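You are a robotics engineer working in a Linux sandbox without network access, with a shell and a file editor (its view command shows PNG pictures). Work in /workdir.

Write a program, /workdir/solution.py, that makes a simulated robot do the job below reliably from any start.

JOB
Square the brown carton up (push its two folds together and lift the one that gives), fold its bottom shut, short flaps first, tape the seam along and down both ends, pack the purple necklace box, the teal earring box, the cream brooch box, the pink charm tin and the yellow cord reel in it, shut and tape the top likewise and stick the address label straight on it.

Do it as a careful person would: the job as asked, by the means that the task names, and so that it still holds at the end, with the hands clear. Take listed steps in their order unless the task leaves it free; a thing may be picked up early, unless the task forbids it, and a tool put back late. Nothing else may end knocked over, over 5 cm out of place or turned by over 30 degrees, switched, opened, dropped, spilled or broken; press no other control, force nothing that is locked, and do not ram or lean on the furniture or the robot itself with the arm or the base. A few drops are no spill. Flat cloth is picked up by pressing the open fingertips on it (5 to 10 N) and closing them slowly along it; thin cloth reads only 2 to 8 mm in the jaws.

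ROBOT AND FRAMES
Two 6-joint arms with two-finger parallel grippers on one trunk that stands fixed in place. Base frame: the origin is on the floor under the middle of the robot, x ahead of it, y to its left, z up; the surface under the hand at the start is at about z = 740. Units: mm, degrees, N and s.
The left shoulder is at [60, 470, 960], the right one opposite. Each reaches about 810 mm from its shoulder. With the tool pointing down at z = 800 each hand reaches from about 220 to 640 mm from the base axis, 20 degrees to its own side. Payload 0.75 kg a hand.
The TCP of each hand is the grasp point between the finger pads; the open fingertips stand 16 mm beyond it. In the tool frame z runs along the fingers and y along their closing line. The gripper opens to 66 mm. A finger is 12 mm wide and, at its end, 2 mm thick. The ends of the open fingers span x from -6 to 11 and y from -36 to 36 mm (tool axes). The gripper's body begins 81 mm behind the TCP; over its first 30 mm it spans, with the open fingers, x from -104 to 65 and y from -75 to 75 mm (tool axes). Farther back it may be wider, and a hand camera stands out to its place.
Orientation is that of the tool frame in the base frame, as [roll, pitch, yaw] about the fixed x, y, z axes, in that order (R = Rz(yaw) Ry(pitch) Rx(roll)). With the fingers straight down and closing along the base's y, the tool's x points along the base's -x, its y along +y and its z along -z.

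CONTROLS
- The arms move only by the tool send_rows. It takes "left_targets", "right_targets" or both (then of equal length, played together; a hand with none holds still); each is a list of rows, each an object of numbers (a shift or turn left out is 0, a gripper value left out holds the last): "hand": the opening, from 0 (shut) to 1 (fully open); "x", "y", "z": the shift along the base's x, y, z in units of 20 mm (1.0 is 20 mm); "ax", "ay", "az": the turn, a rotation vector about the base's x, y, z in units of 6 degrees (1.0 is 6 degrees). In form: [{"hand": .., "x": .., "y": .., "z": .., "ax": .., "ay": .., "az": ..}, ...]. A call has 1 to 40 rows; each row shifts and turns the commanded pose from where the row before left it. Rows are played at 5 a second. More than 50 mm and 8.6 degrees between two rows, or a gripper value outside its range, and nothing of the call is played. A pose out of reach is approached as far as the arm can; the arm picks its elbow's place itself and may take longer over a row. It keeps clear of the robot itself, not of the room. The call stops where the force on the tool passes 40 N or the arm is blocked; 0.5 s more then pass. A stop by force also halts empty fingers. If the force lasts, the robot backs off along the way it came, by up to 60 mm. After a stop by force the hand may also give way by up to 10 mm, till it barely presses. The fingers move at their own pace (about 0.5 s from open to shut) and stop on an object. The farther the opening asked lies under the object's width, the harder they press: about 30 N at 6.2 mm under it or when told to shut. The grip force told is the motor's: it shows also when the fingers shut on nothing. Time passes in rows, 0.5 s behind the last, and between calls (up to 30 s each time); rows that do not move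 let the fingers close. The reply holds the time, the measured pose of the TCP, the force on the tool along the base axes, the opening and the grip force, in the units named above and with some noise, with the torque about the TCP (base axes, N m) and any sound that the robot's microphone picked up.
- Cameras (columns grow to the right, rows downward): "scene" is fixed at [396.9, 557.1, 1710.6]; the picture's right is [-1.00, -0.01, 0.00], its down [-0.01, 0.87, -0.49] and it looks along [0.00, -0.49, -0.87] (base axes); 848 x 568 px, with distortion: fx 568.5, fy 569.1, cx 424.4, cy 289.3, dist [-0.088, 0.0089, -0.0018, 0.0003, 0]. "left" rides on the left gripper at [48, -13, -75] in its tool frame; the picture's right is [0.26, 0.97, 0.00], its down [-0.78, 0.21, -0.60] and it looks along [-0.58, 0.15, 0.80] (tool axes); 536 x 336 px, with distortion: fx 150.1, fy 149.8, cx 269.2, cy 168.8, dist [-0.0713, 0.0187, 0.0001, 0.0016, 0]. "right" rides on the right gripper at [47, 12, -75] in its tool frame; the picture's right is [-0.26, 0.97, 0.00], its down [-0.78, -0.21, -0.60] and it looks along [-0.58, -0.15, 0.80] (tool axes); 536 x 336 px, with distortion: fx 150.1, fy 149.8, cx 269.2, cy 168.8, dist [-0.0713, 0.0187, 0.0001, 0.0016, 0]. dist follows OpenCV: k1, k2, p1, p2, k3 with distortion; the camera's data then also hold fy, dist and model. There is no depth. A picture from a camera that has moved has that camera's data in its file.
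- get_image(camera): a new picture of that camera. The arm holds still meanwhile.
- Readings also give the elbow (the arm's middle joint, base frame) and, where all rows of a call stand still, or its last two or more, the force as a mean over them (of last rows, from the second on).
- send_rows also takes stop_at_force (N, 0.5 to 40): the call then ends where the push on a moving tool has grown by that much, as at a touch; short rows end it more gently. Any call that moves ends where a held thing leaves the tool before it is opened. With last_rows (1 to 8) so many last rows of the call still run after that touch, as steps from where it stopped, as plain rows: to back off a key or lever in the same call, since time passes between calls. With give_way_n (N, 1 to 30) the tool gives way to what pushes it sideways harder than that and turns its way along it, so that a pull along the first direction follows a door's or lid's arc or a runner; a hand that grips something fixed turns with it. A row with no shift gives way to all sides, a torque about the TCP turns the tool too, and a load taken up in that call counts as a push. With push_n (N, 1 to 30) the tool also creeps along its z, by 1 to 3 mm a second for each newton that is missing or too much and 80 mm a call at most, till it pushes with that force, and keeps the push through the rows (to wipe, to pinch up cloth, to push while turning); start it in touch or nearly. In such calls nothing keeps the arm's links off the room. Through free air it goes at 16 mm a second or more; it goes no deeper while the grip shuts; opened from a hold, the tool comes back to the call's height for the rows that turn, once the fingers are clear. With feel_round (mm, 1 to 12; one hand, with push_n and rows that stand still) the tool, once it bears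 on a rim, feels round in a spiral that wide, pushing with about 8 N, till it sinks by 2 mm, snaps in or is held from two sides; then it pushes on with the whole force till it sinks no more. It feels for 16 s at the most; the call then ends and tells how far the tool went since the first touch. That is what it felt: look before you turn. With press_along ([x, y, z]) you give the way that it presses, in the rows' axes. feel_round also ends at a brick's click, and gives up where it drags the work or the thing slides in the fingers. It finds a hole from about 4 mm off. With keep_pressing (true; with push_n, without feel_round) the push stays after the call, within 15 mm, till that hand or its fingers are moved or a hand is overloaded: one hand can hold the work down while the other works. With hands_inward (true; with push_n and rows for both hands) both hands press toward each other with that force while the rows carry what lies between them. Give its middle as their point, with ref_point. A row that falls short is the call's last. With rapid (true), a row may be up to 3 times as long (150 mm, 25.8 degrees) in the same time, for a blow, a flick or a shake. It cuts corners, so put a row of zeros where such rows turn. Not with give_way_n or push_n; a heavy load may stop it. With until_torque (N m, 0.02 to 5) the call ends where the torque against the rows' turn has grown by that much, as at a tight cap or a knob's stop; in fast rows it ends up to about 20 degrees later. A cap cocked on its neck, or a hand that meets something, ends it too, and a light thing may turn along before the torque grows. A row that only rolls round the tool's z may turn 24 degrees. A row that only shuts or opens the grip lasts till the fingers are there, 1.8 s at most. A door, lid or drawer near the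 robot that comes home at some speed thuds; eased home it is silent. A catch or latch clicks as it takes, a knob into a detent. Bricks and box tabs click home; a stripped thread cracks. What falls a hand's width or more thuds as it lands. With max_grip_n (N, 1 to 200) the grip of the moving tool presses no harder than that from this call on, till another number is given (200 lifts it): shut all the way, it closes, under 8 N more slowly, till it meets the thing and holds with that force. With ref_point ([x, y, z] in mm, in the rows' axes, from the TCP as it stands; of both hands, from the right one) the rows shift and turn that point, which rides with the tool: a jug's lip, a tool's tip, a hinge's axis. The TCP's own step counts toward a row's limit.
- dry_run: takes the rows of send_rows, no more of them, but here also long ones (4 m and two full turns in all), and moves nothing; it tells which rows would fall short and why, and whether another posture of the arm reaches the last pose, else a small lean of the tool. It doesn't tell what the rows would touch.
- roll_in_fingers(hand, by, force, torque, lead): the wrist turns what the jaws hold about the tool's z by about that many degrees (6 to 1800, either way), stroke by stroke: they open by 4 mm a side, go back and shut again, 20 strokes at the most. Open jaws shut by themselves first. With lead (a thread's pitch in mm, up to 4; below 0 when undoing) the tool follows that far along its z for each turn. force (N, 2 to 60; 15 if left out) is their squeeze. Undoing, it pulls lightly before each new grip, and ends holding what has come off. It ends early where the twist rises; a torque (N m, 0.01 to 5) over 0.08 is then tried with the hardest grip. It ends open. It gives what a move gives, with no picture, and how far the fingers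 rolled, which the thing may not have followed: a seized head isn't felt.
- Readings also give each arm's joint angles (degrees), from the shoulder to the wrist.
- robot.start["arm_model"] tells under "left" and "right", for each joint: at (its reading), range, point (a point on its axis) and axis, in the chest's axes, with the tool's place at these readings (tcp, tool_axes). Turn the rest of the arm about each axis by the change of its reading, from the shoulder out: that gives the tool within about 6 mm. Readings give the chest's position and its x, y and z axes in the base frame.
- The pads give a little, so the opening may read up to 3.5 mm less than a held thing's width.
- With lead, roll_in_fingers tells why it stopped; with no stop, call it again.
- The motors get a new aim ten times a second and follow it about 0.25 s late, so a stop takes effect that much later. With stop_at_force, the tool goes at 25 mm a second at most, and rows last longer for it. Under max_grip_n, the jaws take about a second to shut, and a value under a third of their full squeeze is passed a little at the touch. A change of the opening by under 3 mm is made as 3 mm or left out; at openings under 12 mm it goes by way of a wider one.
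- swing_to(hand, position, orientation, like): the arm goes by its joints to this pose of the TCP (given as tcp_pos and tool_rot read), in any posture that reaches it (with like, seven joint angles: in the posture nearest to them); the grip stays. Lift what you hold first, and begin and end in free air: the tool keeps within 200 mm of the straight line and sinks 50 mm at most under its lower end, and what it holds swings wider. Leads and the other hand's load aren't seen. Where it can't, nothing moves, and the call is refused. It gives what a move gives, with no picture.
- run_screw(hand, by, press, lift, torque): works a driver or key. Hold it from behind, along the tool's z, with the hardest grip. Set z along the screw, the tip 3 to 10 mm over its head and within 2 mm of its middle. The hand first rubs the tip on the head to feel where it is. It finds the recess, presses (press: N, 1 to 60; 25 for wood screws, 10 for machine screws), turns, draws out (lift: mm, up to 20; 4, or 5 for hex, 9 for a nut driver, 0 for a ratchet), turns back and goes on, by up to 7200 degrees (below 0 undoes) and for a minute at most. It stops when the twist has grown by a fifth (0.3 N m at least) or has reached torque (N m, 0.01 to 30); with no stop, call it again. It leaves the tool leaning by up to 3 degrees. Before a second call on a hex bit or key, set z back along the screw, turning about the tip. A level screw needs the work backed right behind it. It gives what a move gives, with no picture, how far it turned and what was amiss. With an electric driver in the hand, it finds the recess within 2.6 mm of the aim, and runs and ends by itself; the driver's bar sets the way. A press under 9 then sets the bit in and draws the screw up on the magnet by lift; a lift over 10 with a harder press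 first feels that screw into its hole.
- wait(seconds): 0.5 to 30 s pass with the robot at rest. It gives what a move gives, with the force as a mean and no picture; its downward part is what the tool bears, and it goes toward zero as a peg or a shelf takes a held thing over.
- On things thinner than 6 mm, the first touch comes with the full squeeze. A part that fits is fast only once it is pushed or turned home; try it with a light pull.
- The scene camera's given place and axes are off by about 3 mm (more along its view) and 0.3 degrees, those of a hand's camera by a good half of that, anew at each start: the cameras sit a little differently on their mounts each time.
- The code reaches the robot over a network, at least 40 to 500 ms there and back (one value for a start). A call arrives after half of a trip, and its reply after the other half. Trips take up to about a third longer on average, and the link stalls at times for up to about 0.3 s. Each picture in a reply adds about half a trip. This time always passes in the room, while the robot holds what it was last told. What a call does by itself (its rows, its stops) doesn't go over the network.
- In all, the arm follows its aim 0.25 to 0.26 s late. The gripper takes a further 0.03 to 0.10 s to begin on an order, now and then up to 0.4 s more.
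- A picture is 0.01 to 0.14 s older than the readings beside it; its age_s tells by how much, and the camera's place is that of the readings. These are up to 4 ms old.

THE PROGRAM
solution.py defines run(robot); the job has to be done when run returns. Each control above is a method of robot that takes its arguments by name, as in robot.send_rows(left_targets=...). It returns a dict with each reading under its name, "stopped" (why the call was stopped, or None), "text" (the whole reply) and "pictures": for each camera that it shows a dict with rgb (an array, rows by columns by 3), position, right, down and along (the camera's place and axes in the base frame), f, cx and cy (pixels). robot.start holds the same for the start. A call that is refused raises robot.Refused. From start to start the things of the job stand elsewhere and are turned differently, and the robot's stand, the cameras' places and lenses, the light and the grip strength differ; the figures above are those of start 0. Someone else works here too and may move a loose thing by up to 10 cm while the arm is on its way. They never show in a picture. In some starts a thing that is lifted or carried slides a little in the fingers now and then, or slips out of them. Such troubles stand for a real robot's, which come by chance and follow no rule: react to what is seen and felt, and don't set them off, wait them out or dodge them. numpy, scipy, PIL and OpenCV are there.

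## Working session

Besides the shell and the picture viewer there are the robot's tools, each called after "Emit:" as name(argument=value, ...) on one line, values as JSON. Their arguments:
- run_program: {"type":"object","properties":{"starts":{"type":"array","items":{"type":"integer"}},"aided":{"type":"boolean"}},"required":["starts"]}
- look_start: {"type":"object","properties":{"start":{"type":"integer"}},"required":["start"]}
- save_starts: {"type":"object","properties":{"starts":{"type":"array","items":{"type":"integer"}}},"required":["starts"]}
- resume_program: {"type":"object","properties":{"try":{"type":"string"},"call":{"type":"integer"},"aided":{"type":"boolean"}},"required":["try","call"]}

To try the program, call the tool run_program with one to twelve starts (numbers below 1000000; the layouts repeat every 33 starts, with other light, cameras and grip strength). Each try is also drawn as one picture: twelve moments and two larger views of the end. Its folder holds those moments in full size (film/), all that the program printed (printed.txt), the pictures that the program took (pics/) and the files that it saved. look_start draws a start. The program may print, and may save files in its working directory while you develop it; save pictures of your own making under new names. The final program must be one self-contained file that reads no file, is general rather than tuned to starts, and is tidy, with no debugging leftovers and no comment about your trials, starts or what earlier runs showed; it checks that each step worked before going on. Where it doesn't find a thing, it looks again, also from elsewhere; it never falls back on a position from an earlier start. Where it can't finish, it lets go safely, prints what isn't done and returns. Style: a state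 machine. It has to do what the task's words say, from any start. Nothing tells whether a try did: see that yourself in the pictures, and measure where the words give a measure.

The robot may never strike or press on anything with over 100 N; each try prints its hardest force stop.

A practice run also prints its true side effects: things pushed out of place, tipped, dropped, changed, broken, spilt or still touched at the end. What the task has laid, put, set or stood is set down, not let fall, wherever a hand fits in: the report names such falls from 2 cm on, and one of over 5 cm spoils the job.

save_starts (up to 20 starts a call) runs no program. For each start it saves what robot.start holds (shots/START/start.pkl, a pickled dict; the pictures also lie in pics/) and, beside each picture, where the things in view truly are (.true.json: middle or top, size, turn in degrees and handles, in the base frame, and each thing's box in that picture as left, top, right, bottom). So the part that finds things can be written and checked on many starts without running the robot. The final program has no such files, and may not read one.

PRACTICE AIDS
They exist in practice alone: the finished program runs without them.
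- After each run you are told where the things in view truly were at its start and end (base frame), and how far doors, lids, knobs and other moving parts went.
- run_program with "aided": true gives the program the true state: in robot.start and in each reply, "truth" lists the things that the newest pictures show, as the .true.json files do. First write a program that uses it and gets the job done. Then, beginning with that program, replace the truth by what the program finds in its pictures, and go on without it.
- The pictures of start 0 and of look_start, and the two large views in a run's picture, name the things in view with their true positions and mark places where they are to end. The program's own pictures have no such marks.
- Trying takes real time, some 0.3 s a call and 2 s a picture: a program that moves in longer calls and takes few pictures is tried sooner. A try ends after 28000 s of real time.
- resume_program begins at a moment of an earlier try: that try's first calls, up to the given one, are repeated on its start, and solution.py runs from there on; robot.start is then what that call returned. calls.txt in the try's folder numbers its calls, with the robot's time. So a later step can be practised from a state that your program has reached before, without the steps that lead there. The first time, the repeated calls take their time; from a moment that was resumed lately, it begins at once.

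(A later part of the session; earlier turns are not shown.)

View /workdir/v/sheet.png

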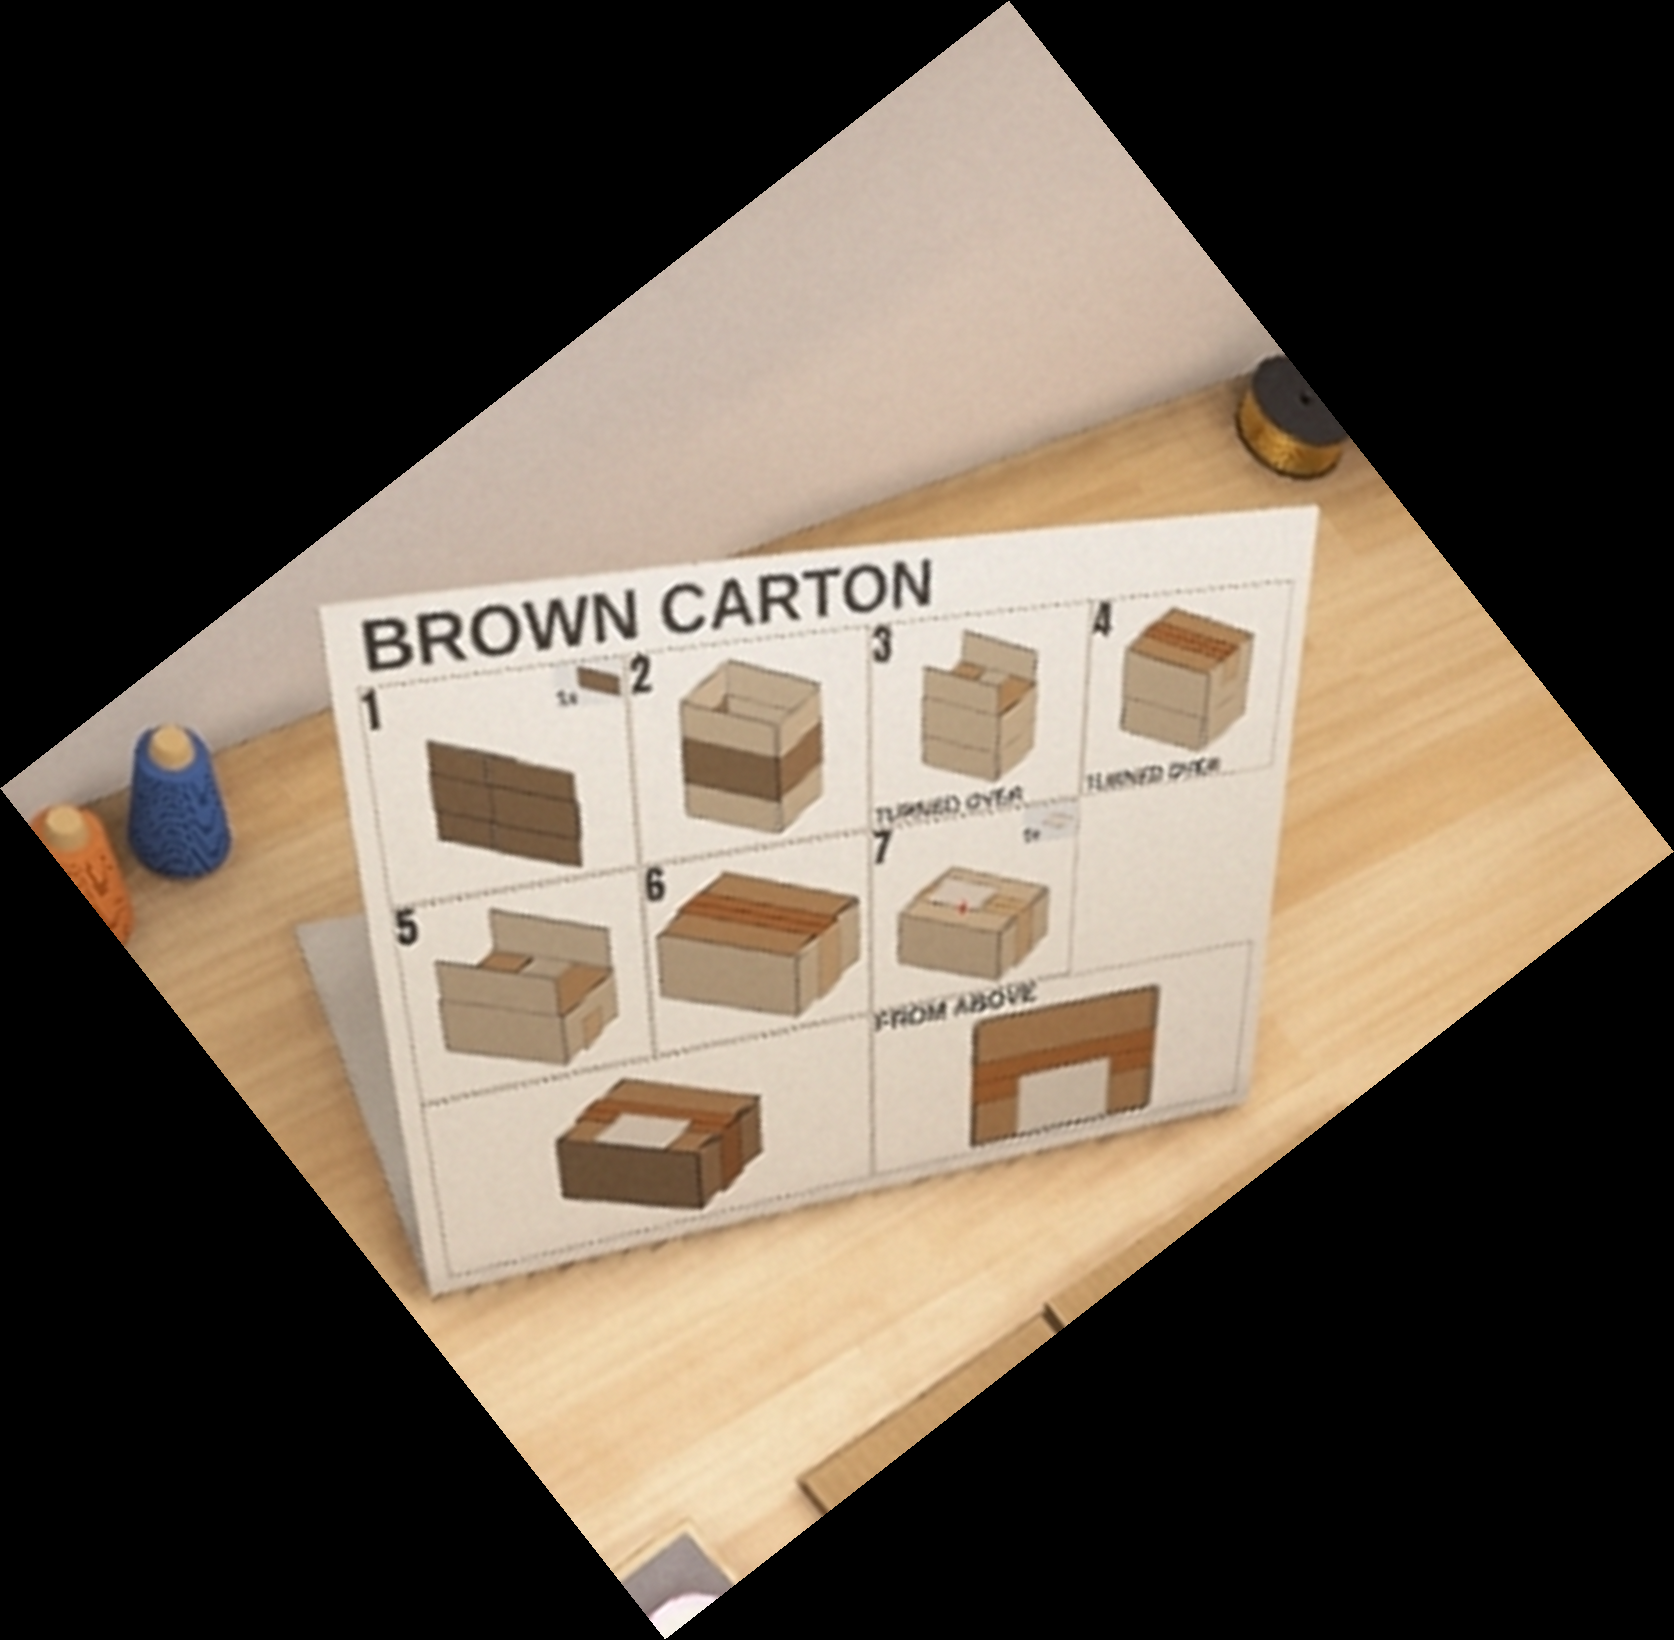

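Emit:
run_program(starts=[137,138,139,140,141,142,143,144,145,146,147,148])

```text
start 137: the program ran to its end; ended at 1547 s after 792 calls; force stops 0; side effects: none; picture: runs/145_start137/film.png
truly, at the start (base frame, mm): brown carton middle [493.0, 100.0, 742.0], turned -93.0 degrees; purple necklace box middle [685.0, 334.0, 765.0], turned -109.0 degrees; brown carton inside top [448.0, 103.0, 818.0], turned -93.0 degrees; teal earring box middle [603.0, 408.0, 767.0], turned -110.0 degrees; cream brooch box middle [576.0, 318.0, 766.0], turned -109.0 degrees; pink charm tin middle [507.0, 437.0, 768.0], turned -107.0 degrees; yellow cord reel middle [480.0, 347.0, 769.0], turned -107.0 degrees; address label middle [342.0, -514.0, 815.0], turned -65.0 degrees; brown carton back bottom flap middle [396.0, -44.0, 751.0], turned to 0.0 degrees (shut 90.0, open 0.0); brown carton front bottom flap middle [404.0, 105.0, 742.0], turned to 0.0 degrees (shut 90.0, open 0.0); brown carton left bottom flap middle [410.0, 140.0, 748.0], turned to 0.0 degrees (shut 90.0, open 0.0); brown carton back wall middle [485.0, -49.0, 751.0], turned to 178.0 degrees (shut 90.0, open 0.0); brown carton left wall middle [495.0, 136.0, 748.0], turned to 2.0 degrees (shut 90.0, open 0.0); grey project board middle [584.0, 364.0, 745.0], turned -107.0 degrees; brown carton back top flap middle [574.0, -54.0, 751.0], turned to 0.0 degrees (shut 90.0, open 0.0); brown carton left top flap middle [579.0, 131.0, 748.0], turned to 0.0 degrees (shut 90.0, open 0.0)
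truly, at the end (base frame, mm): brown carton middle [325.0, -121.0, 792.0], turned 147.0 degrees; address label middle [353.0, -82.0, 845.0], turned 57.0 degrees; brown carton front top flap middle [346.0, -89.0, 843.0], turned to 90.4 degrees (shut 90.0, open 0.0); brown carton left top flap middle [425.0, -97.0, 837.0], turned to 93.7 degrees (shut 90.0, open 0.0); brown carton back top flap middle [383.0, -21.0, 843.0], turned to 90.4 degrees (shut 90.0, open 0.0); brown carton right top flap middle [303.0, -14.0, 836.0], turned to 95.0 degrees (shut 90.0, open 0.0); red tape gun middle [471.0, -303.0, 769.0], turned 10.0 degrees; brown carton right wall middle [270.0, 6.0, 792.0], turned to 87.5 degrees (shut 90.0, open 0.0); brown carton back wall middle [403.0, 11.0, 792.0], turned to 92.5 degrees (shut 90.0, open 0.0); label feeder middle [365.0, -503.0, 777.0], turned -65.0 degrees
truly, parts that move: brown carton back bottom flap turns from 90 (shut) to 0 (open) degrees: 0 at the start, 0 to 90.5 on the way, 90.2 at the end; brown carton front bottom flap turns from 90 (shut) to 0 (open) degrees: 0 at the start, -0.1 to 90.5 on the way, 90.1 at the end; brown carton left bottom flap turns from 90 (shut) to 0 (open) degrees: 0 at the start, -0.8 to 160.2 on the way, 89.7 at the end; brown carton back wall turns from 90 (shut) to 0 (open) degrees: 178 at the start, 45 to 178 on the way, 92.5 at the end; brown carton left wall turns from 90 (shut) to 0 (open) degrees: 2 at the start, 2 to 135 on the way, 87.5 at the end; brown carton back top flap turns from 90 (shut) to 0 (open) degrees: 0 at the start, -120.6 to 90.5 on the way, 90.4 at the end; brown carton left top flap turns from 90 (shut) to 0 (open) degrees: 0 at the start, 0 to 157 on the way, 93.7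 at the end; brown carton front top flap turns from 90 (shut) to 0 (open) degrees: 0 at the start, -118.2 to 90.4 on the way, 90.4 at the end
The carton is packed, taped and labelled.

start 138: the program ran to its end; ended at 1480 s after 776 calls; force stops 0; side effects: none; picture: runs/145_start138/film.png
truly, at the start (base frame, mm): purple necklace box middle [540.0, 352.0, 765.0], turned -87.0 degrees; brown carton inside top [420.0, 71.0, 818.0], turned -125.0 degrees; teal earring box middle [436.0, 389.0, 767.0], turned -87.0 degrees; cream brooch box middle [446.0, 296.0, 766.0], turned -87.0 degrees; pink charm tin middle [337.0, 379.0, 768.0], turned -84.0 degrees; yellow cord reel middle [346.0, 285.0, 769.0], turned -84.0 degrees; address label middle [314.0, -462.0, 815.0], turned -95.0 degrees; brown carton back wall middle [370.0, -77.0, 751.0], turned to 178.0 degrees (shut 90.0, open 0.0); brown carton back bottom flap middle [298.0, -26.0, 751.0], turned to 0.0 degrees (shut 90.0, open 0.0); grey project board middle [436.0, 341.0, 745.0], turned -84.0 degrees; brown carton back top flap middle [443.0, -128.0, 751.0], turned to 0.0 degrees (shut 90.0, open 0.0); brown carton front bottom flap middle [384.0, 97.0, 742.0], turned to 0.0 degrees (shut 90.0, open 0.0); brown carton left wall middle [477.0, 74.0, 748.0], turned to 2.0 degrees (shut 90.0, open 0.0); brown carton left bottom flap middle [407.0, 123.0, 748.0], turned to 0.0 degrees (shut 90.0, open 0.0); brown carton front top flap middle [529.0, -6.0, 742.0], turned to 0.0 degrees (shut 90.0, open 0.0); brown carton left top flap middle [546.0, 25.0, 748.0], turned to 0.0 degrees (shut 90.0, open 0.0)
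truly, at the end (base frame, mm): brown carton middle [318.0, -120.0, 792.0], turned 146.0 degrees; address label middle [378.0, -31.0, 845.0], turned 57.0 degrees; brown carton front top flap middle [339.0, -88.0, 843.0], turned to 90.1 degrees (shut 90.0, open 0.0); brown carton left top flap middle [419.0, -97.0, 836.0], turned to 94.1 degrees (shut 90.0, open 0.0); brown carton back top flap middle [377.0, -21.0, 843.0], turned to 90.4 degrees (shut 90.0, open 0.0); brown carton right top flap middle [298.0, -12.0, 836.0], turned to 95.5 degrees (shut 90.0, open 0.0); brown carton left wall middle [451.0, -117.0, 792.0], turned to 87.5 degrees (shut 90.0, open 0.0); red tape gun middle [463.0, -289.0, 769.0], turned -1.0 degrees; grey project board middle [436.0, 341.0, 745.0], turned -84.0 degrees; brown carton right wall middle [265.0, 8.0, 792.0], turned to 87.5 degrees (shut 90.0, open 0.0); label feeder middle [340.0, -464.0, 777.0], turned -95.0 degrees; brown carton back wall middle [398.0, 11.0, 792.0], turned to 92.5 degrees (shut 90.0, open 0.0)
truly, parts that move: brown carton back wall turns from 90 (shut) to 0 (open) degrees: 178 at the start, 45 to 178 on the way, 92.5 at the end; brown carton back bottom flap turns from 90 (shut) to 0 (open) degrees: 0 at the start, -1.7 to 90.5 on the way, 90.2 at the end; brown carton back top flap turns from 90 (shut) to 0 (open) degrees: 0 at the start, -115.8 to 90.5 on the way, 90.4 at the end; brown carton front bottom flap turns from 90 (shut) to 0 (open) degrees: 0 at the start, -2.1 to 90.4 on the way, 90 at the end; brown carton left wall turns from 90 (shut) to 0 (open) degrees: 2 at the start, 2 to 135 on the way, 87.5 at the end; brown carton left bottom flap turns from 90 (shut) to 0 (open) degrees: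 0 at the start, -1.5 to 159.5 on the way, 89.7 at the end; brown carton front top flap turns from 90 (shut) to 0 (open) degrees: 0 at the start, -115.4 to 90.4 on the way, 90.1 at the end; brown carton left top flap turns from 90 (shut) to 0 (open) degrees: 0 at the start, -0.1 to 157.6 on the way, 94.1 at the end
The carton is packed, taped and labelled.

start 139: the program ran to its end; ended at 1808 s after 837 calls; force stops 0; side effects: none; picture: runs/145_start139/film.png
truly, at the start (base frame, mm): brown carton middle [456.0, 14.0, 742.0], turned -82.0 degrees; purple necklace box middle [607.0, 268.0, 765.0], turned -132.0 degrees; brown carton inside top [412.0, 8.0, 818.0], turned -82.0 degrees; teal earring box middle [559.0, 368.0, 767.0], turned -132.0 degrees; cream brooch box middle [500.0, 295.0, 766.0], turned -132.0 degrees; pink charm tin middle [481.0, 431.0, 768.0], turned -129.0 degrees; yellow cord reel middle [422.0, 358.0, 769.0], turned -129.0 degrees; address label middle [376.0, -467.0, 815.0], turned -104.0 degrees; grey project board middle [525.0, 334.0, 745.0], turned -129.0 degrees; brown carton front bottom flap middle [368.0, 2.0, 742.0], turned to 0.0 degrees (shut 90.0, open 0.0); brown carton left bottom flap middle [368.0, 38.0, 748.0], turned to 0.0 degrees (shut 90.0, open 0.0); brown carton back bottom flap middle [389.0, -146.0, 751.0], turned to 0.0 degrees (shut 90.0, open 0.0); brown carton left wall middle [452.0, 49.0, 748.0], turned to 2.0 degrees (shut 90.0, open 0.0); brown carton right bottom flap middle [397.0, -180.0, 744.0], turned to -0.0 degrees (shut 90.0, open 0.0); brown carton back wall middle [477.0, -134.0, 751.0], turned to 178.0 degrees (shut 90.0, open 0.0); brown carton left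 top flap middle [536.0, 61.0, 748.0], turned to 0.0 degrees (shut 90.0, open 0.0)
truly, at the end (base frame, mm): brown carton middle [406.0, 16.0, 792.0], turned -33.0 degrees; address label middle [388.0, -30.0, 845.0], turned 58.0 degrees; brown carton back top flap middle [349.0, -85.0, 843.0], turned to 90.1 degrees (shut 90.0, open 0.0); brown carton right top flap middle [429.0, -92.0, 838.0], turned to 91.7 degrees (shut 90.0, open 0.0); brown carton back wall middle [329.0, -117.0, 792.0], turned to 92.5 degrees (shut 90.0, open 0.0); brown carton front top flap middle [386.0, -17.0, 843.0], turned to 90.4 degrees (shut 90.0, open 0.0); brown carton left top flap middle [306.0, -10.0, 835.0], turned to 95.6 degrees (shut 90.0, open 0.0); red tape gun middle [434.0, -323.0, 769.0], turned -7.0 degrees; brown carton left wall middle [273.0, 9.0, 792.0], turned to 87.5 degrees (shut 90.0, open 0.0); label feeder middle [401.0, -473.0, 777.0], turned -104.0 degrees; grey project board middle [525.0, 334.0, 745.0], turned -129.0 degrees
truly, parts that move: brown carton front bottom flap turns from 90 (shut) to 0 (open) degrees: 0 at the start, -0.9 to 90.5 on the way, 90.2 at the end; brown carton left bottom flap turns from 90 (shut) to 0 (open) degrees: 0 at the start, 0 to 160 on the way, 89.9 at the end; brown carton back bottom flap turns from 90 (shut) to 0 (open) degrees: 0 at the start, -0.6 to 90.5 on the way, 90 at the end; brown carton left wall turns from 90 (shut) to 0 (open) degrees: 2 at the start, 2 to 135 on the way, 87.5 at the end; brown carton right bottom flap turns from 90 (shut) to 0 (open) degrees: -0 at the start, -0.1 to 160.7 on the way, 89.7 at the end; brown carton back wall turns from 90 (shut) to 0 (open) degrees: 178 at the start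, 45 to 178 on the way, 92.5 at the end; brown carton left top flap turns from 90 (shut) to 0 (open) degrees: 0 at the start, 0 to 160.1 on the way, 95.6 at the end; brown carton back top flap turns from 90 (shut) to 0 (open) degrees: 0 at the start, -116.8 to 90.4 on the way, 90.1 at the end
The carton is packed, taped and labelled.

start 140: the program ran to its end; ended at 1467 s after 769 calls; force stops 0; side effects: none; picture: runs/145_start140/film.png
truly, at the start (base frame, mm): brown carton middle [439.0, 102.0, 742.0], turned -79.0 degrees; purple necklace box middle [390.0, 424.0, 765.0], turned 67.0 degrees; brown carton inside top [396.0, 93.0, 818.0], turned -79.0 degrees; teal earring box middle [468.0, 345.0, 767.0], turned 67.0 degrees; cream brooch box middle [500.0, 433.0, 766.0], turned 67.0 degrees; pink charm tin middle [562.0, 311.0, 768.0], turned 70.0 degrees; yellow cord reel middle [594.0, 400.0, 769.0], turned 70.0 degrees; address label middle [447.0, -462.0, 815.0], turned -76.0 degrees; brown carton front bottom flap middle [352.0, 85.0, 742.0], turned to 0.0 degrees (shut 90.0, open 0.0); brown carton back bottom flap middle [380.0, -62.0, 751.0], turned to 0.0 degrees (shut 90.0, open 0.0); brown carton left bottom flap middle [350.0, 121.0, 748.0], turned to 0.0 degrees (shut 90.0, open 0.0); brown carton back wall middle [467.0, -46.0, 751.0], turned to 178.0 degrees (shut 90.0, open 0.0); brown carton left wall middle [433.0, 136.0, 748.0], turned to 2.0 degrees (shut 90.0, open 0.0); grey project board middle [489.0, 388.0, 745.0], turned 70.0 degrees; brown carton front top flap middle [527.0, 118.0, 742.0], turned to 0.0 degrees (shut 90.0, open 0.0); brown carton back top flap middle [554.0, -29.0, 751.0],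 turned to 0.0 degrees (shut 90.0, open 0.0)
truly, at the end (base frame, mm): brown carton middle [313.0, -118.0, 792.0], turned 146.0 degrees; address label middle [376.0, -31.0, 845.0], turned 56.0 degrees; brown carton front top flap middle [335.0, -87.0, 843.0], turned to 90.2 degrees (shut 90.0, open 0.0); brown carton left top flap middle [414.0, -96.0, 836.0], turned to 94.3 degrees (shut 90.0, open 0.0); brown carton back top flap middle [373.0, -19.0, 843.0], turned to 90.5 degrees (shut 90.0, open 0.0); brown carton right top flap middle [294.0, -10.0, 835.0], turned to 95.8 degrees (shut 90.0, open 0.0); brown carton left wall middle [446.0, -116.0, 792.0], turned to 87.5 degrees (shut 90.0, open 0.0); brown carton right wall middle [261.0, 10.0, 792.0], turned to 87.5 degrees (shut 90.0, open 0.0); red tape gun middle [487.0, -296.0, 769.0], turned -2.0 degrees; brown carton back wall middle [394.0, 12.0, 792.0], turned to 92.5 degrees (shut 90.0, open 0.0); label feeder middle [472.0, -456.0, 777.0], turned -76.0 degrees; grey project board middle [489.0, 388.0, 745.0], turned 70.0 degrees; brown carton back bottom flap middle [373.0, -19.0, 742.0], turned to 90.0 degrees (shut 90.0, open 0.0)
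truly, parts that move: brown carton front bottom flap turns from 90 (shut) to 0 (open) degrees: 0 at the start, -1.3 to 90.4 on the way, 90 at the end; brown carton back bottom flap turns from 90 (shut) to 0 (open) degrees: 0 at the start, -1.5 to 90.6 on the way, 90 at the end; brown carton left bottom flap turns from 90 (shut) to 0 (open) degrees: 0 at the start, -0.2 to 158.8 on the way, 89.7 at the end; brown carton back wall turns from 90 (shut) to 0 (open) degrees: 178 at the start, 45 to 178 on the way, 92.5 at the end; brown carton left wall turns from 90 (shut) to 0 (open) degrees: 2 at the start, 2 to 135 on the way, 87.5 at the end; brown carton front top flap turns from 90 (shut) to 0 (open) degrees: 0 at the start, -116.5 to 90.4 on the way, 90.2 at the end; brown carton back top flap turns from 90 (shut) to 0 (open) degrees: 0 at the start, -116.5 to 90.5 on the way, 90.5 at the end; brown carton left top flap turns from 90 (shut) to 0 (open) degrees: 0 at the start, 0 to 158.1 on the way, 94.3 at the end
The carton is packed, taped and labelled.

start 141: the program ran to its end; ended at 1994 s after 851 calls; force stops 0; side effects: none; picture: runs/145_start141/film.png
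truly, at the start (base frame, mm): brown carton middle [417.0, 32.0, 742.0], turned -69.0 degrees; purple necklace box middle [665.0, 303.0, 765.0], turned -122.0 degrees; brown carton inside top [375.0, 17.0, 818.0], turned -69.0 degrees; teal earring box middle [600.0, 393.0, 767.0], turned -122.0 degrees; cream brooch box middle [555.0, 311.0, 766.0], turned -122.0 degrees; pink charm tin middle [512.0, 441.0, 768.0], turned -119.0 degrees; yellow cord reel middle [467.0, 359.0, 769.0], turned -119.0 degrees; address label middle [427.0, -488.0, 815.0], turned -55.0 degrees; brown carton back bottom flap middle [387.0, -139.0, 751.0], turned to 0.0 degrees (shut 90.0, open 0.0); brown carton front bottom flap middle [334.0, 1.0, 742.0], turned to 0.0 degrees (shut 90.0, open 0.0); brown carton back wall middle [470.0, -108.0, 751.0], turned to 178.0 degrees (shut 90.0, open 0.0); brown carton left bottom flap middle [325.0, 35.0, 748.0], turned to 0.0 degrees (shut 90.0, open 0.0); brown carton left wall middle [405.0, 65.0, 748.0], turned to 2.0 degrees (shut 90.0, open 0.0); brown carton back top flap middle [553.0, -77.0, 751.0], turned to 0.0 degrees (shut 90.0, open 0.0); brown carton front top flap middle [500.0, 64.0, 742.0], turned to 0.0 degrees (shut 90.0, open 0.0); brown carton left top flap middle [484.0, 95.0, 748.0], turned to 0.0 degrees (shut 90.0, open 0.0)
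truly, at the end (base frame, mm): brown carton middle [401.0, 14.0, 792.0], turned -34.0 degrees; address label middle [384.0, -31.0, 845.0], turned 56.0 degrees; brown carton back top flap middle [342.0, -85.0, 843.0], turned to 90.1 degrees (shut 90.0, open 0.0); brown carton right top flap middle [421.0, -94.0, 836.0], turned to 94.6 degrees (shut 90.0, open 0.0); brown carton back wall middle [320.0, -116.0, 792.0], turned to 92.5 degrees (shut 90.0, open 0.0); brown carton front top flap middle [380.0, -17.0, 843.0], turned to 90.4 degrees (shut 90.0, open 0.0); brown carton left top flap middle [301.0, -8.0, 835.0], turned to 95.5 degrees (shut 90.0, open 0.0); red tape gun middle [482.0, -290.0, 769.0], turned 4.0 degrees; brown carton left wall middle [268.0, 12.0, 792.0], turned to 87.5 degrees (shut 90.0, open 0.0); label feeder middle [449.0, -473.0, 777.0], turned -55.0 degrees
truly, parts that move: brown carton back bottom flap turns from 90 (shut) to 0 (open) degrees: 0 at the start, -4.5 to 90.5 on the way, 90 at the end; brown carton front bottom flap turns from 90 (shut) to 0 (open) degrees: 0 at the start, -2.2 to 90.6 on the way, 90.2 at the end; brown carton back wall turns from 90 (shut) to 0 (open) degrees: 178 at the start, 90.7 to 178 on the way, 92.5 at the end; brown carton left bottom flap turns from 90 (shut) to 0 (open) degrees: 0 at the start, -0.8 to 160.9 on the way, 89.9 at the end; brown carton left wall turns from 90 (shut) to 0 (open) degrees: 2 at the start, 2 to 135 on the way, 87.5 at the end; brown carton back top flap turns from 90 (shut) to 0 (open) degrees: 0 at the start, -115.5 to 90.4 on the way, 90.1 at the end; brown carton front top flap turns from 90 (shut) to 0 (open) degrees: 0 at the start, -115.9 to 90.5 on the way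, 90.4 at the end; brown carton left top flap turns from 90 (shut) to 0 (open) degrees: 0 at the start, 0 to 160.1 on the way, 95.5 at the end
The carton is packed, taped and labelled.

start 142: the program ran to its end; ended at 1565 s after 753 calls; force stops 0; side effects: none; picture: runs/145_start142/film.png
truly, at the start (base frame, mm): brown carton middle [380.0, 63.0, 742.0], turned -89.0 degrees; purple necklace box middle [567.0, 317.0, 765.0], turned -113.0 degrees; brown carton inside top [335.0, 63.0, 818.0], turned -89.0 degrees; teal earring box middle [489.0, 396.0, 767.0], turned -113.0 degrees; cream brooch box middle [457.0, 307.0, 766.0], turned -113.0 degrees; pink charm tin middle [395.0, 429.0, 768.0], turned -110.0 degrees; yellow cord reel middle [363.0, 341.0, 769.0], turned -110.0 degrees; address label middle [354.0, -460.0, 815.0], turned -90.0 degrees; brown carton back wall middle [381.0, -86.0, 751.0], turned to 178.0 degrees (shut 90.0, open 0.0); brown carton back bottom flap middle [292.0, -87.0, 751.0], turned to 0.0 degrees (shut 90.0, open 0.0); grey project board middle [468.0, 352.0, 745.0], turned -110.0 degrees; brown carton back top flap middle [470.0, -86.0, 751.0], turned to 0.0 degrees (shut 90.0, open 0.0); brown carton front bottom flap middle [291.0, 63.0, 742.0], turned to 0.0 degrees (shut 90.0, open 0.0); brown carton left wall middle [380.0, 99.0, 748.0], turned to 2.0 degrees (shut 90.0, open 0.0); brown carton left bottom flap middle [295.0, 98.0, 748.0], turned to 0.0 degrees (shut 90.0, open 0.0); brown carton front top flap middle [469.0, 64.0, 742.0], turned to 0.0 degrees (shut 90.0, open 0.0)
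truly, at the end (base frame, mm): brown carton middle [314.0, -121.0, 792.0], turned 146.0 degrees; address label middle [373.0, -33.0, 845.0], turned 57.0 degrees; brown carton front top flap middle [335.0, -89.0, 843.0], turned to 90.2 degrees (shut 90.0, open 0.0); brown carton left top flap middle [414.0, -97.0, 836.0], turned to 94.6 degrees (shut 90.0, open 0.0); brown carton back top flap middle [372.0, -21.0, 843.0], turned to 90.4 degrees (shut 90.0, open 0.0); brown carton right top flap middle [293.0, -13.0, 837.0], turned to 93.8 degrees (shut 90.0, open 0.0); red tape gun middle [470.0, -300.0, 769.0], turned 0.0 degrees; label feeder middle [380.0, -460.0, 777.0], turned -90.0 degrees; brown carton right wall middle [260.0, 7.0, 792.0], turned to 87.5 degrees (shut 90.0, open 0.0); brown carton back wall middle [393.0, 11.0, 792.0], turned to 92.5 degrees (shut 90.0, open 0.0); grey project board middle [468.0, 352.0, 745.0], turned -110.0 degrees
truly, parts that move: brown carton back wall turns from 90 (shut) to 0 (open) degrees: 178 at the start, 45 to 178 on the way, 92.5 at the end; brown carton back bottom flap turns from 90 (shut) to 0 (open) degrees: 0 at the start, -1.5 to 90.5 on the way, 90.2 at the end; brown carton back top flap turns from 90 (shut) to 0 (open) degrees: 0 at the start, -117 to 90.4 on the way, 90.4 at the end; brown carton front bottom flap turns from 90 (shut) to 0 (open) degrees: 0 at the start, 0 to 90.5 on the way, 90 at the end; brown carton left wall turns from 90 (shut) to 0 (open) degrees: 2 at the start, 2 to 135 on the way, 87.5 at the end; brown carton left bottom flap turns from 90 (shut) to 0 (open) degrees: 0 at the start, -0.6 to 159.5 on the way, 89.7 at the end; brown carton front top flap turns from 90 (shut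) to 0 (open) degrees: 0 at the start, -117.4 to 90.4 on the way, 90.2 at the end; brown carton left top flap turns from 90 (shut) to 0 (open) degrees: 0 at the start, 0 to 158.3 on the way, 94.6 at the end
The carton is packed, taped and labelled.

start 143: the program ran to its end; ended at 1478 s after 785 calls; force stops 0; side effects: none; picture: runs/145_start143/film.png
truly, at the start (base frame, mm): brown carton middle [421.0, 55.0, 742.0], turned -86.0 degrees; purple necklace box middle [616.0, 483.0, 765.0], turned -15.0 degrees; brown carton inside top [377.0, 52.0, 818.0], turned -86.0 degrees; teal earring box middle [549.0, 395.0, 767.0], turned -15.0 degrees; cream brooch box middle [640.0, 375.0, 766.0], turned -15.0 degrees; pink charm tin middle [528.0, 297.0, 768.0], turned -12.0 degrees; yellow cord reel middle [620.0, 277.0, 769.0], turned -12.0 degrees; address label middle [454.0, -429.0, 815.0], turned -89.0 degrees; brown carton back bottom flap middle [342.0, -101.0, 751.0], turned to 0.1 degrees (shut 90.0, open 0.0); brown carton front bottom flap middle [332.0, 49.0, 742.0], turned to 0.1 degrees (shut 90.0, open 0.0); brown carton back wall middle [431.0, -95.0, 751.0], turned to 178.0 degrees (shut 90.0, open 0.0); brown carton left bottom flap middle [334.0, 84.0, 748.0], turned to 0.1 degrees (shut 90.0, open 0.0); brown carton left wall middle [419.0, 90.0, 748.0], turned to 2.0 degrees (shut 90.0, open 0.0); brown carton back top flap middle [520.0, -89.0, 751.0], turned to 0.1 degrees (shut 90.0, open 0.0); brown carton front top flap middle [510.0, 61.0, 742.0], turned to 0.1 degrees (shut 90.0, open 0.0); brown carton left top flap middle [503.0, 96.0, 748.0], turned to 0.1 degrees (shut 90.0, open 0.0)
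truly, at the end (base frame, mm): brown carton middle [318.0, -120.0, 792.0], turned 145.0 degrees; address label middle [381.0, -35.0, 845.0], turned 55.0 degrees; brown carton front top flap middle [340.0, -89.0, 843.0], turned to 90.2 degrees (shut 90.0, open 0.0); brown carton left top flap middle [419.0, -100.0, 836.0], turned to 94.4 degrees (shut 90.0, open 0.0); brown carton back top flap middle [380.0, -23.0, 843.0], turned to 90.4 degrees (shut 90.0, open 0.0); brown carton right top flap middle [301.0, -12.0, 837.0], turned to 93.5 degrees (shut 90.0, open 0.0); brown carton right wall middle [269.0, 9.0, 792.0], turned to 87.5 degrees (shut 90.0, open 0.0); brown carton back wall middle [402.0, 9.0, 792.0], turned to 92.5 degrees (shut 90.0, open 0.0); label feeder middle [480.0, -428.0, 777.0], turned -89.0 degrees; red tape gun middle [555.0, -278.0, 769.0], turned -5.0 degrees
truly, parts that move: brown carton back bottom flap turns from 90 (shut) to 0 (open) degrees: 0.1 at the start, -1.5 to 90.5 on the way, 90.3 at the end; brown carton front bottom flap turns from 90 (shut) to 0 (open) degrees: 0.1 at the start, -1.4 to 90.5 on the way, 90.1 at the end; brown carton back wall turns from 90 (shut) to 0 (open) degrees: 178 at the start, 45 to 178 on the way, 92.5 at the end; brown carton left bottom flap turns from 90 (shut) to 0 (open) degrees: 0.1 at the start, -0.4 to 161.4 on the way, 89.7 at the end; brown carton left wall turns from 90 (shut) to 0 (open) degrees: 2 at the start, 2 to 135 on the way, 87.5 at the end; brown carton back top flap turns from 90 (shut) to 0 (open) degrees: 0.1 at the start, -109.9 to 90.4 on the way, 90.4 at the end; brown carton front top flap turns from 90 (shut) to 0 (open) degrees: 0.1 at the start, -115.6 to 90.4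 on the way, 90.2 at the end; brown carton left top flap turns from 90 (shut) to 0 (open) degrees: 0.1 at the start, -0.1 to 158.1 on the way, 94.4 at the end
The carton is packed, taped and labelled.

start 144: the program ran to its end; ended at 824 s after 374 calls; force stops 3, the hardest at 46 N; side effects: none; picture: runs/145_start144/film.png
truly, at the start (base frame, mm): brown carton middle [436.0, 58.0, 742.0], turned -71.0 degrees; purple necklace box middle [556.0, 484.0, 765.0], turned -21.0 degrees; brown carton inside top [394.0, 43.0, 818.0], turned -71.0 degrees; teal earring box middle [479.0, 404.0, 767.0], turned -22.0 degrees; cream brooch box middle [568.0, 374.0, 766.0], turned -21.0 degrees; pink charm tin middle [447.0, 310.0, 768.0], turned -19.0 degrees; yellow cord reel middle [536.0, 280.0, 769.0], turned -19.0 degrees; address label middle [379.0, -427.0, 815.0], turned -111.0 degrees; brown carton back bottom flap middle [401.0, -113.0, 751.0], turned to 0.0 degrees (shut 90.0, open 0.0); brown carton front bottom flap middle [352.0, 28.0, 742.0], turned to 0.0 degrees (shut 90.0, open 0.0); brown carton left bottom flap middle [344.0, 63.0, 748.0], turned to 0.0 degrees (shut 90.0, open 0.0); brown carton back wall middle [485.0, -84.0, 751.0], turned to 178.0 degrees (shut 90.0, open 0.0); brown carton left wall middle [424.0, 91.0, 748.0], turned to 2.0 degrees (shut 90.0, open 0.0); grey project board middle [523.0, 384.0, 745.0], turned -19.0 degrees; brown carton back top flap middle [569.0, -55.0, 751.0], turned to 0.0 degrees (shut 90.0, open 0.0); brown carton front top flap middle [520.0, 87.0, 742.0], turned to 0.0 degrees (shut 90.0, open 0.0)
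truly, at the end (base frame, mm): brown carton middle [507.0, -193.0, 803.0], turned -154.0 degrees; purple necklace box middle [556.0, 484.0, 765.0], turned -21.0 degrees; brown carton inside top [468.0, -136.0, 859.0], turned -154.0 degrees; teal earring box middle [479.0, 404.0, 767.0], turned -22.0 degrees; cream brooch box middle [568.0, 374.0, 766.0], turned -21.0 degrees; pink charm tin middle [447.0, 310.0, 768.0], turned -19.0 degrees; yellow cord reel middle [536.0, 280.0, 769.0], turned -19.0 degrees; address label middle [380.0, -427.0, 815.0], turned -111.0 degrees; brown carton back top flap middle [400.0, -328.0, 835.0], turned to -1.3 degrees (shut 90.0, open 0.0); brown carton back wall middle [368.0, -251.0, 804.0], turned to 170.7 degrees (shut 90.0, open 0.0); brown carton back bottom flap middle [335.0, -174.0, 774.0], turned to -0.2 degrees (shut 90.0, open 0.0); brown carton right bottom flap middle [309.0, -197.0, 755.0], turned to 0.7 degrees (shut 90.0, open 0.0); brown carton front top flap middle [539.0, -270.0, 833.0], turned to -0.4 degrees (shut 90.0, open 0.0); brown carton left top flap middle [565.0, -247.0, 853.0], turned to 0.1 degrees (shut 90.0, open 0.0); brown carton left wall middle [534.0, -173.0, 824.0], turned to 9.3 degrees (shut 90.0, open 0.0); brown carton front bottom flap middle [474.0, -115.0, 774.0], turned to 1.1 degrees (shut 90.0, open 0.0)
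truly, parts that move: brown carton back bottom flap turns from 90 (shut) to 0 (open) degrees: 0 at the start, -9.7 to 2.6 on the way, -0.2 at the end; brown carton front bottom flap turns from 90 (shut) to 0 (open) degrees: 0 at the start, -0.1 to 9.7 on the way, 1.1 at the end; brown carton left bottom flap turns from 90 (shut) to 0 (open) degrees: 0 at the start, -8.8 to 0.1 on the way, -1.2 at the end; brown carton back wall turns from 90 (shut) to 0 (open) degrees: 178 at the start, 101.5 to 178 on the way, 170.7 at the end; brown carton left wall turns from 90 (shut) to 0 (open) degrees: 2 at the start, 2 to 78.5 on the way, 9.3 at the end; brown carton back top flap turns from 90 (shut) to 0 (open) degrees: 0 at the start, -5.5 to 0.2 on the way, -1.3 at the end; brown carton front top flap turns from 90 (shut) to 0 (open) degrees: 0 at the start, -0.4 to 0 on the way, -0.4 at the end; brown carton left top flap turns from 90 (shut) to 0 (open) degrees: 0 at the start, 0 to 0.1 on the way, 0.1 at the end
square: a hand has slipped off its fold
square: the carton has been moved
square: a hand has come down on something
square: stopped in row 3 (right hand): the force on the tool passed its limit at 46 N
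square: stopped in row 3 (right hand): the force on the tool passed its limit at 41 N
square: stopped in row 2 (right hand): the force on the tool passed its limit at 43 N
Not done: taping the bottom, packing the necklace box, packing the earring box, packing the brooch box, packing the charm tin, packing the cord reel, taping the top, sticking the label on.

start 145: the program ran to its end; ended at 606 s after 176 calls; force stops 0; side effects: order carton back top is still touched; picture: runs/145_start145/film.png
truly, at the start (base frame, mm): brown carton middle [424.0, 11.0, 742.0], turned -93.0 degrees; purple necklace box middle [709.0, 307.0, 765.0], turned -75.0 degrees; brown carton inside top [380.0, 13.0, 818.0], turned -93.0 degrees; teal earring box middle [599.0, 322.0, 767.0], turned -75.0 degrees; cream brooch box middle [628.0, 233.0, 766.0], turned -75.0 degrees; pink charm tin middle [504.0, 292.0, 768.0], turned -72.0 degrees; yellow cord reel middle [533.0, 202.0, 769.0], turned -72.0 degrees; address label middle [393.0, -562.0, 815.0], turned -56.0 degrees; brown carton back bottom flap middle [328.0, -135.0, 751.0], turned to 0.0 degrees (shut 90.0, open 0.0); brown carton back wall middle [417.0, -139.0, 751.0], turned to 178.0 degrees (shut 90.0, open 0.0); brown carton front bottom flap middle [336.0, 15.0, 742.0], turned to 0.0 degrees (shut 90.0, open 0.0); brown carton back top flap middle [505.0, -144.0, 751.0], turned to 0.0 degrees (shut 90.0, open 0.0); brown carton left bottom flap middle [341.0, 50.0, 748.0], turned to 0.0 degrees (shut 90.0, open 0.0); brown carton left wall middle [426.0, 46.0, 748.0], turned to 2.0 degrees (shut 90.0, open 0.0); red tape gun middle [431.0, -346.0, 769.0], turned 8.0 degrees;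 brown carton front top flap middle [513.0, 6.0, 742.0], turned to 0.0 degrees (shut 90.0, open 0.0)
truly, at the end (base frame, mm): brown carton middle [280.0, 29.0, 845.0], turned -90.0 degrees; purple necklace box middle [709.0, 307.0, 765.0], turned -75.0 degrees; teal earring box middle [599.0, 322.0, 767.0], turned -75.0 degrees; cream brooch box middle [628.0, 233.0, 766.0], turned -75.0 degrees; pink charm tin middle [504.0, 292.0, 768.0], turned -72.0 degrees; yellow cord reel middle [533.0, 202.0, 769.0], turned -72.0 degrees; address label middle [393.0, -562.0, 815.0], turned -56.0 degrees; brown carton right top flap middle [193.0, -152.0, 858.0], turned to 0.3 degrees (shut 90.0, open 0.0); brown carton right wall middle [269.0, -152.0, 821.0], turned to 20.0 degrees (shut 90.0, open 0.0); brown carton left top flap middle [191.0, 69.0, 855.0], turned to -0.1 degrees (shut 90.0, open 0.0); brown carton front top flap middle [200.0, 29.0, 883.0], turned to 0.3 degrees (shut 90.0, open 0.0); brown carton back top flap middle [176.0, -112.0, 834.0], turned to 0.1 degrees (shut 90.0, open 0.0); brown carton right bottom flap middle [346.0, -152.0, 784.0], turned to -0.3 degrees (shut 90.0, open 0.0); brown carton left wall middle [267.0, 69.0, 818.0], turned to 20.0 degrees (shut 90.0, open 0.0); brown carton back wall middle [256.0, -112.0, 795.0], turned to 160.0 degrees (shut 90.0, open 0.0); brown carton left bottom flap middle [344.0, 69.0, 781.0], turned to -0.0 degrees (shut 90.0, open 0.0)
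truly, parts that move: brown carton back bottom flap turns from 90 (shut) to 0 (open) degrees: 0 at the start, 0 to 1.6 on the way, 1.6 at the end; brown carton back wall turns from 90 (shut) to 0 (open) degrees: 178 at the start, 101.5 to 178 on the way, 160 at the end; brown carton front bottom flap turns from 90 (shut) to 0 (open) degrees: 0 at the start, 0 to 0.7 on the way, 0.7 at the end; brown carton back top flap turns from 90 (shut) to 0 (open) degrees: 0 at the start, 0 to 0.1 on the way, 0.1 at the end; brown carton left bottom flap turns from 90 (shut) to 0 (open) degrees: 0 at the start, 0 to 0 on the way, -0 at the end; brown carton left wall turns from 90 (shut) to 0 (open) degrees: 2 at the start, 2 to 78.5 on the way, 20 at the end; brown carton front top flap turns from 90 (shut) to 0 (open) degrees: 0 at the start, 0 to 0.3 on the way, 0.3 at the end; brown carton left top flap turns from 90 (shut) to 0 (open) degrees: 0 at the start, -0.1 to 0 on the way, -0.1 at the end
The carton is not where it was.
The carton is not where it was.
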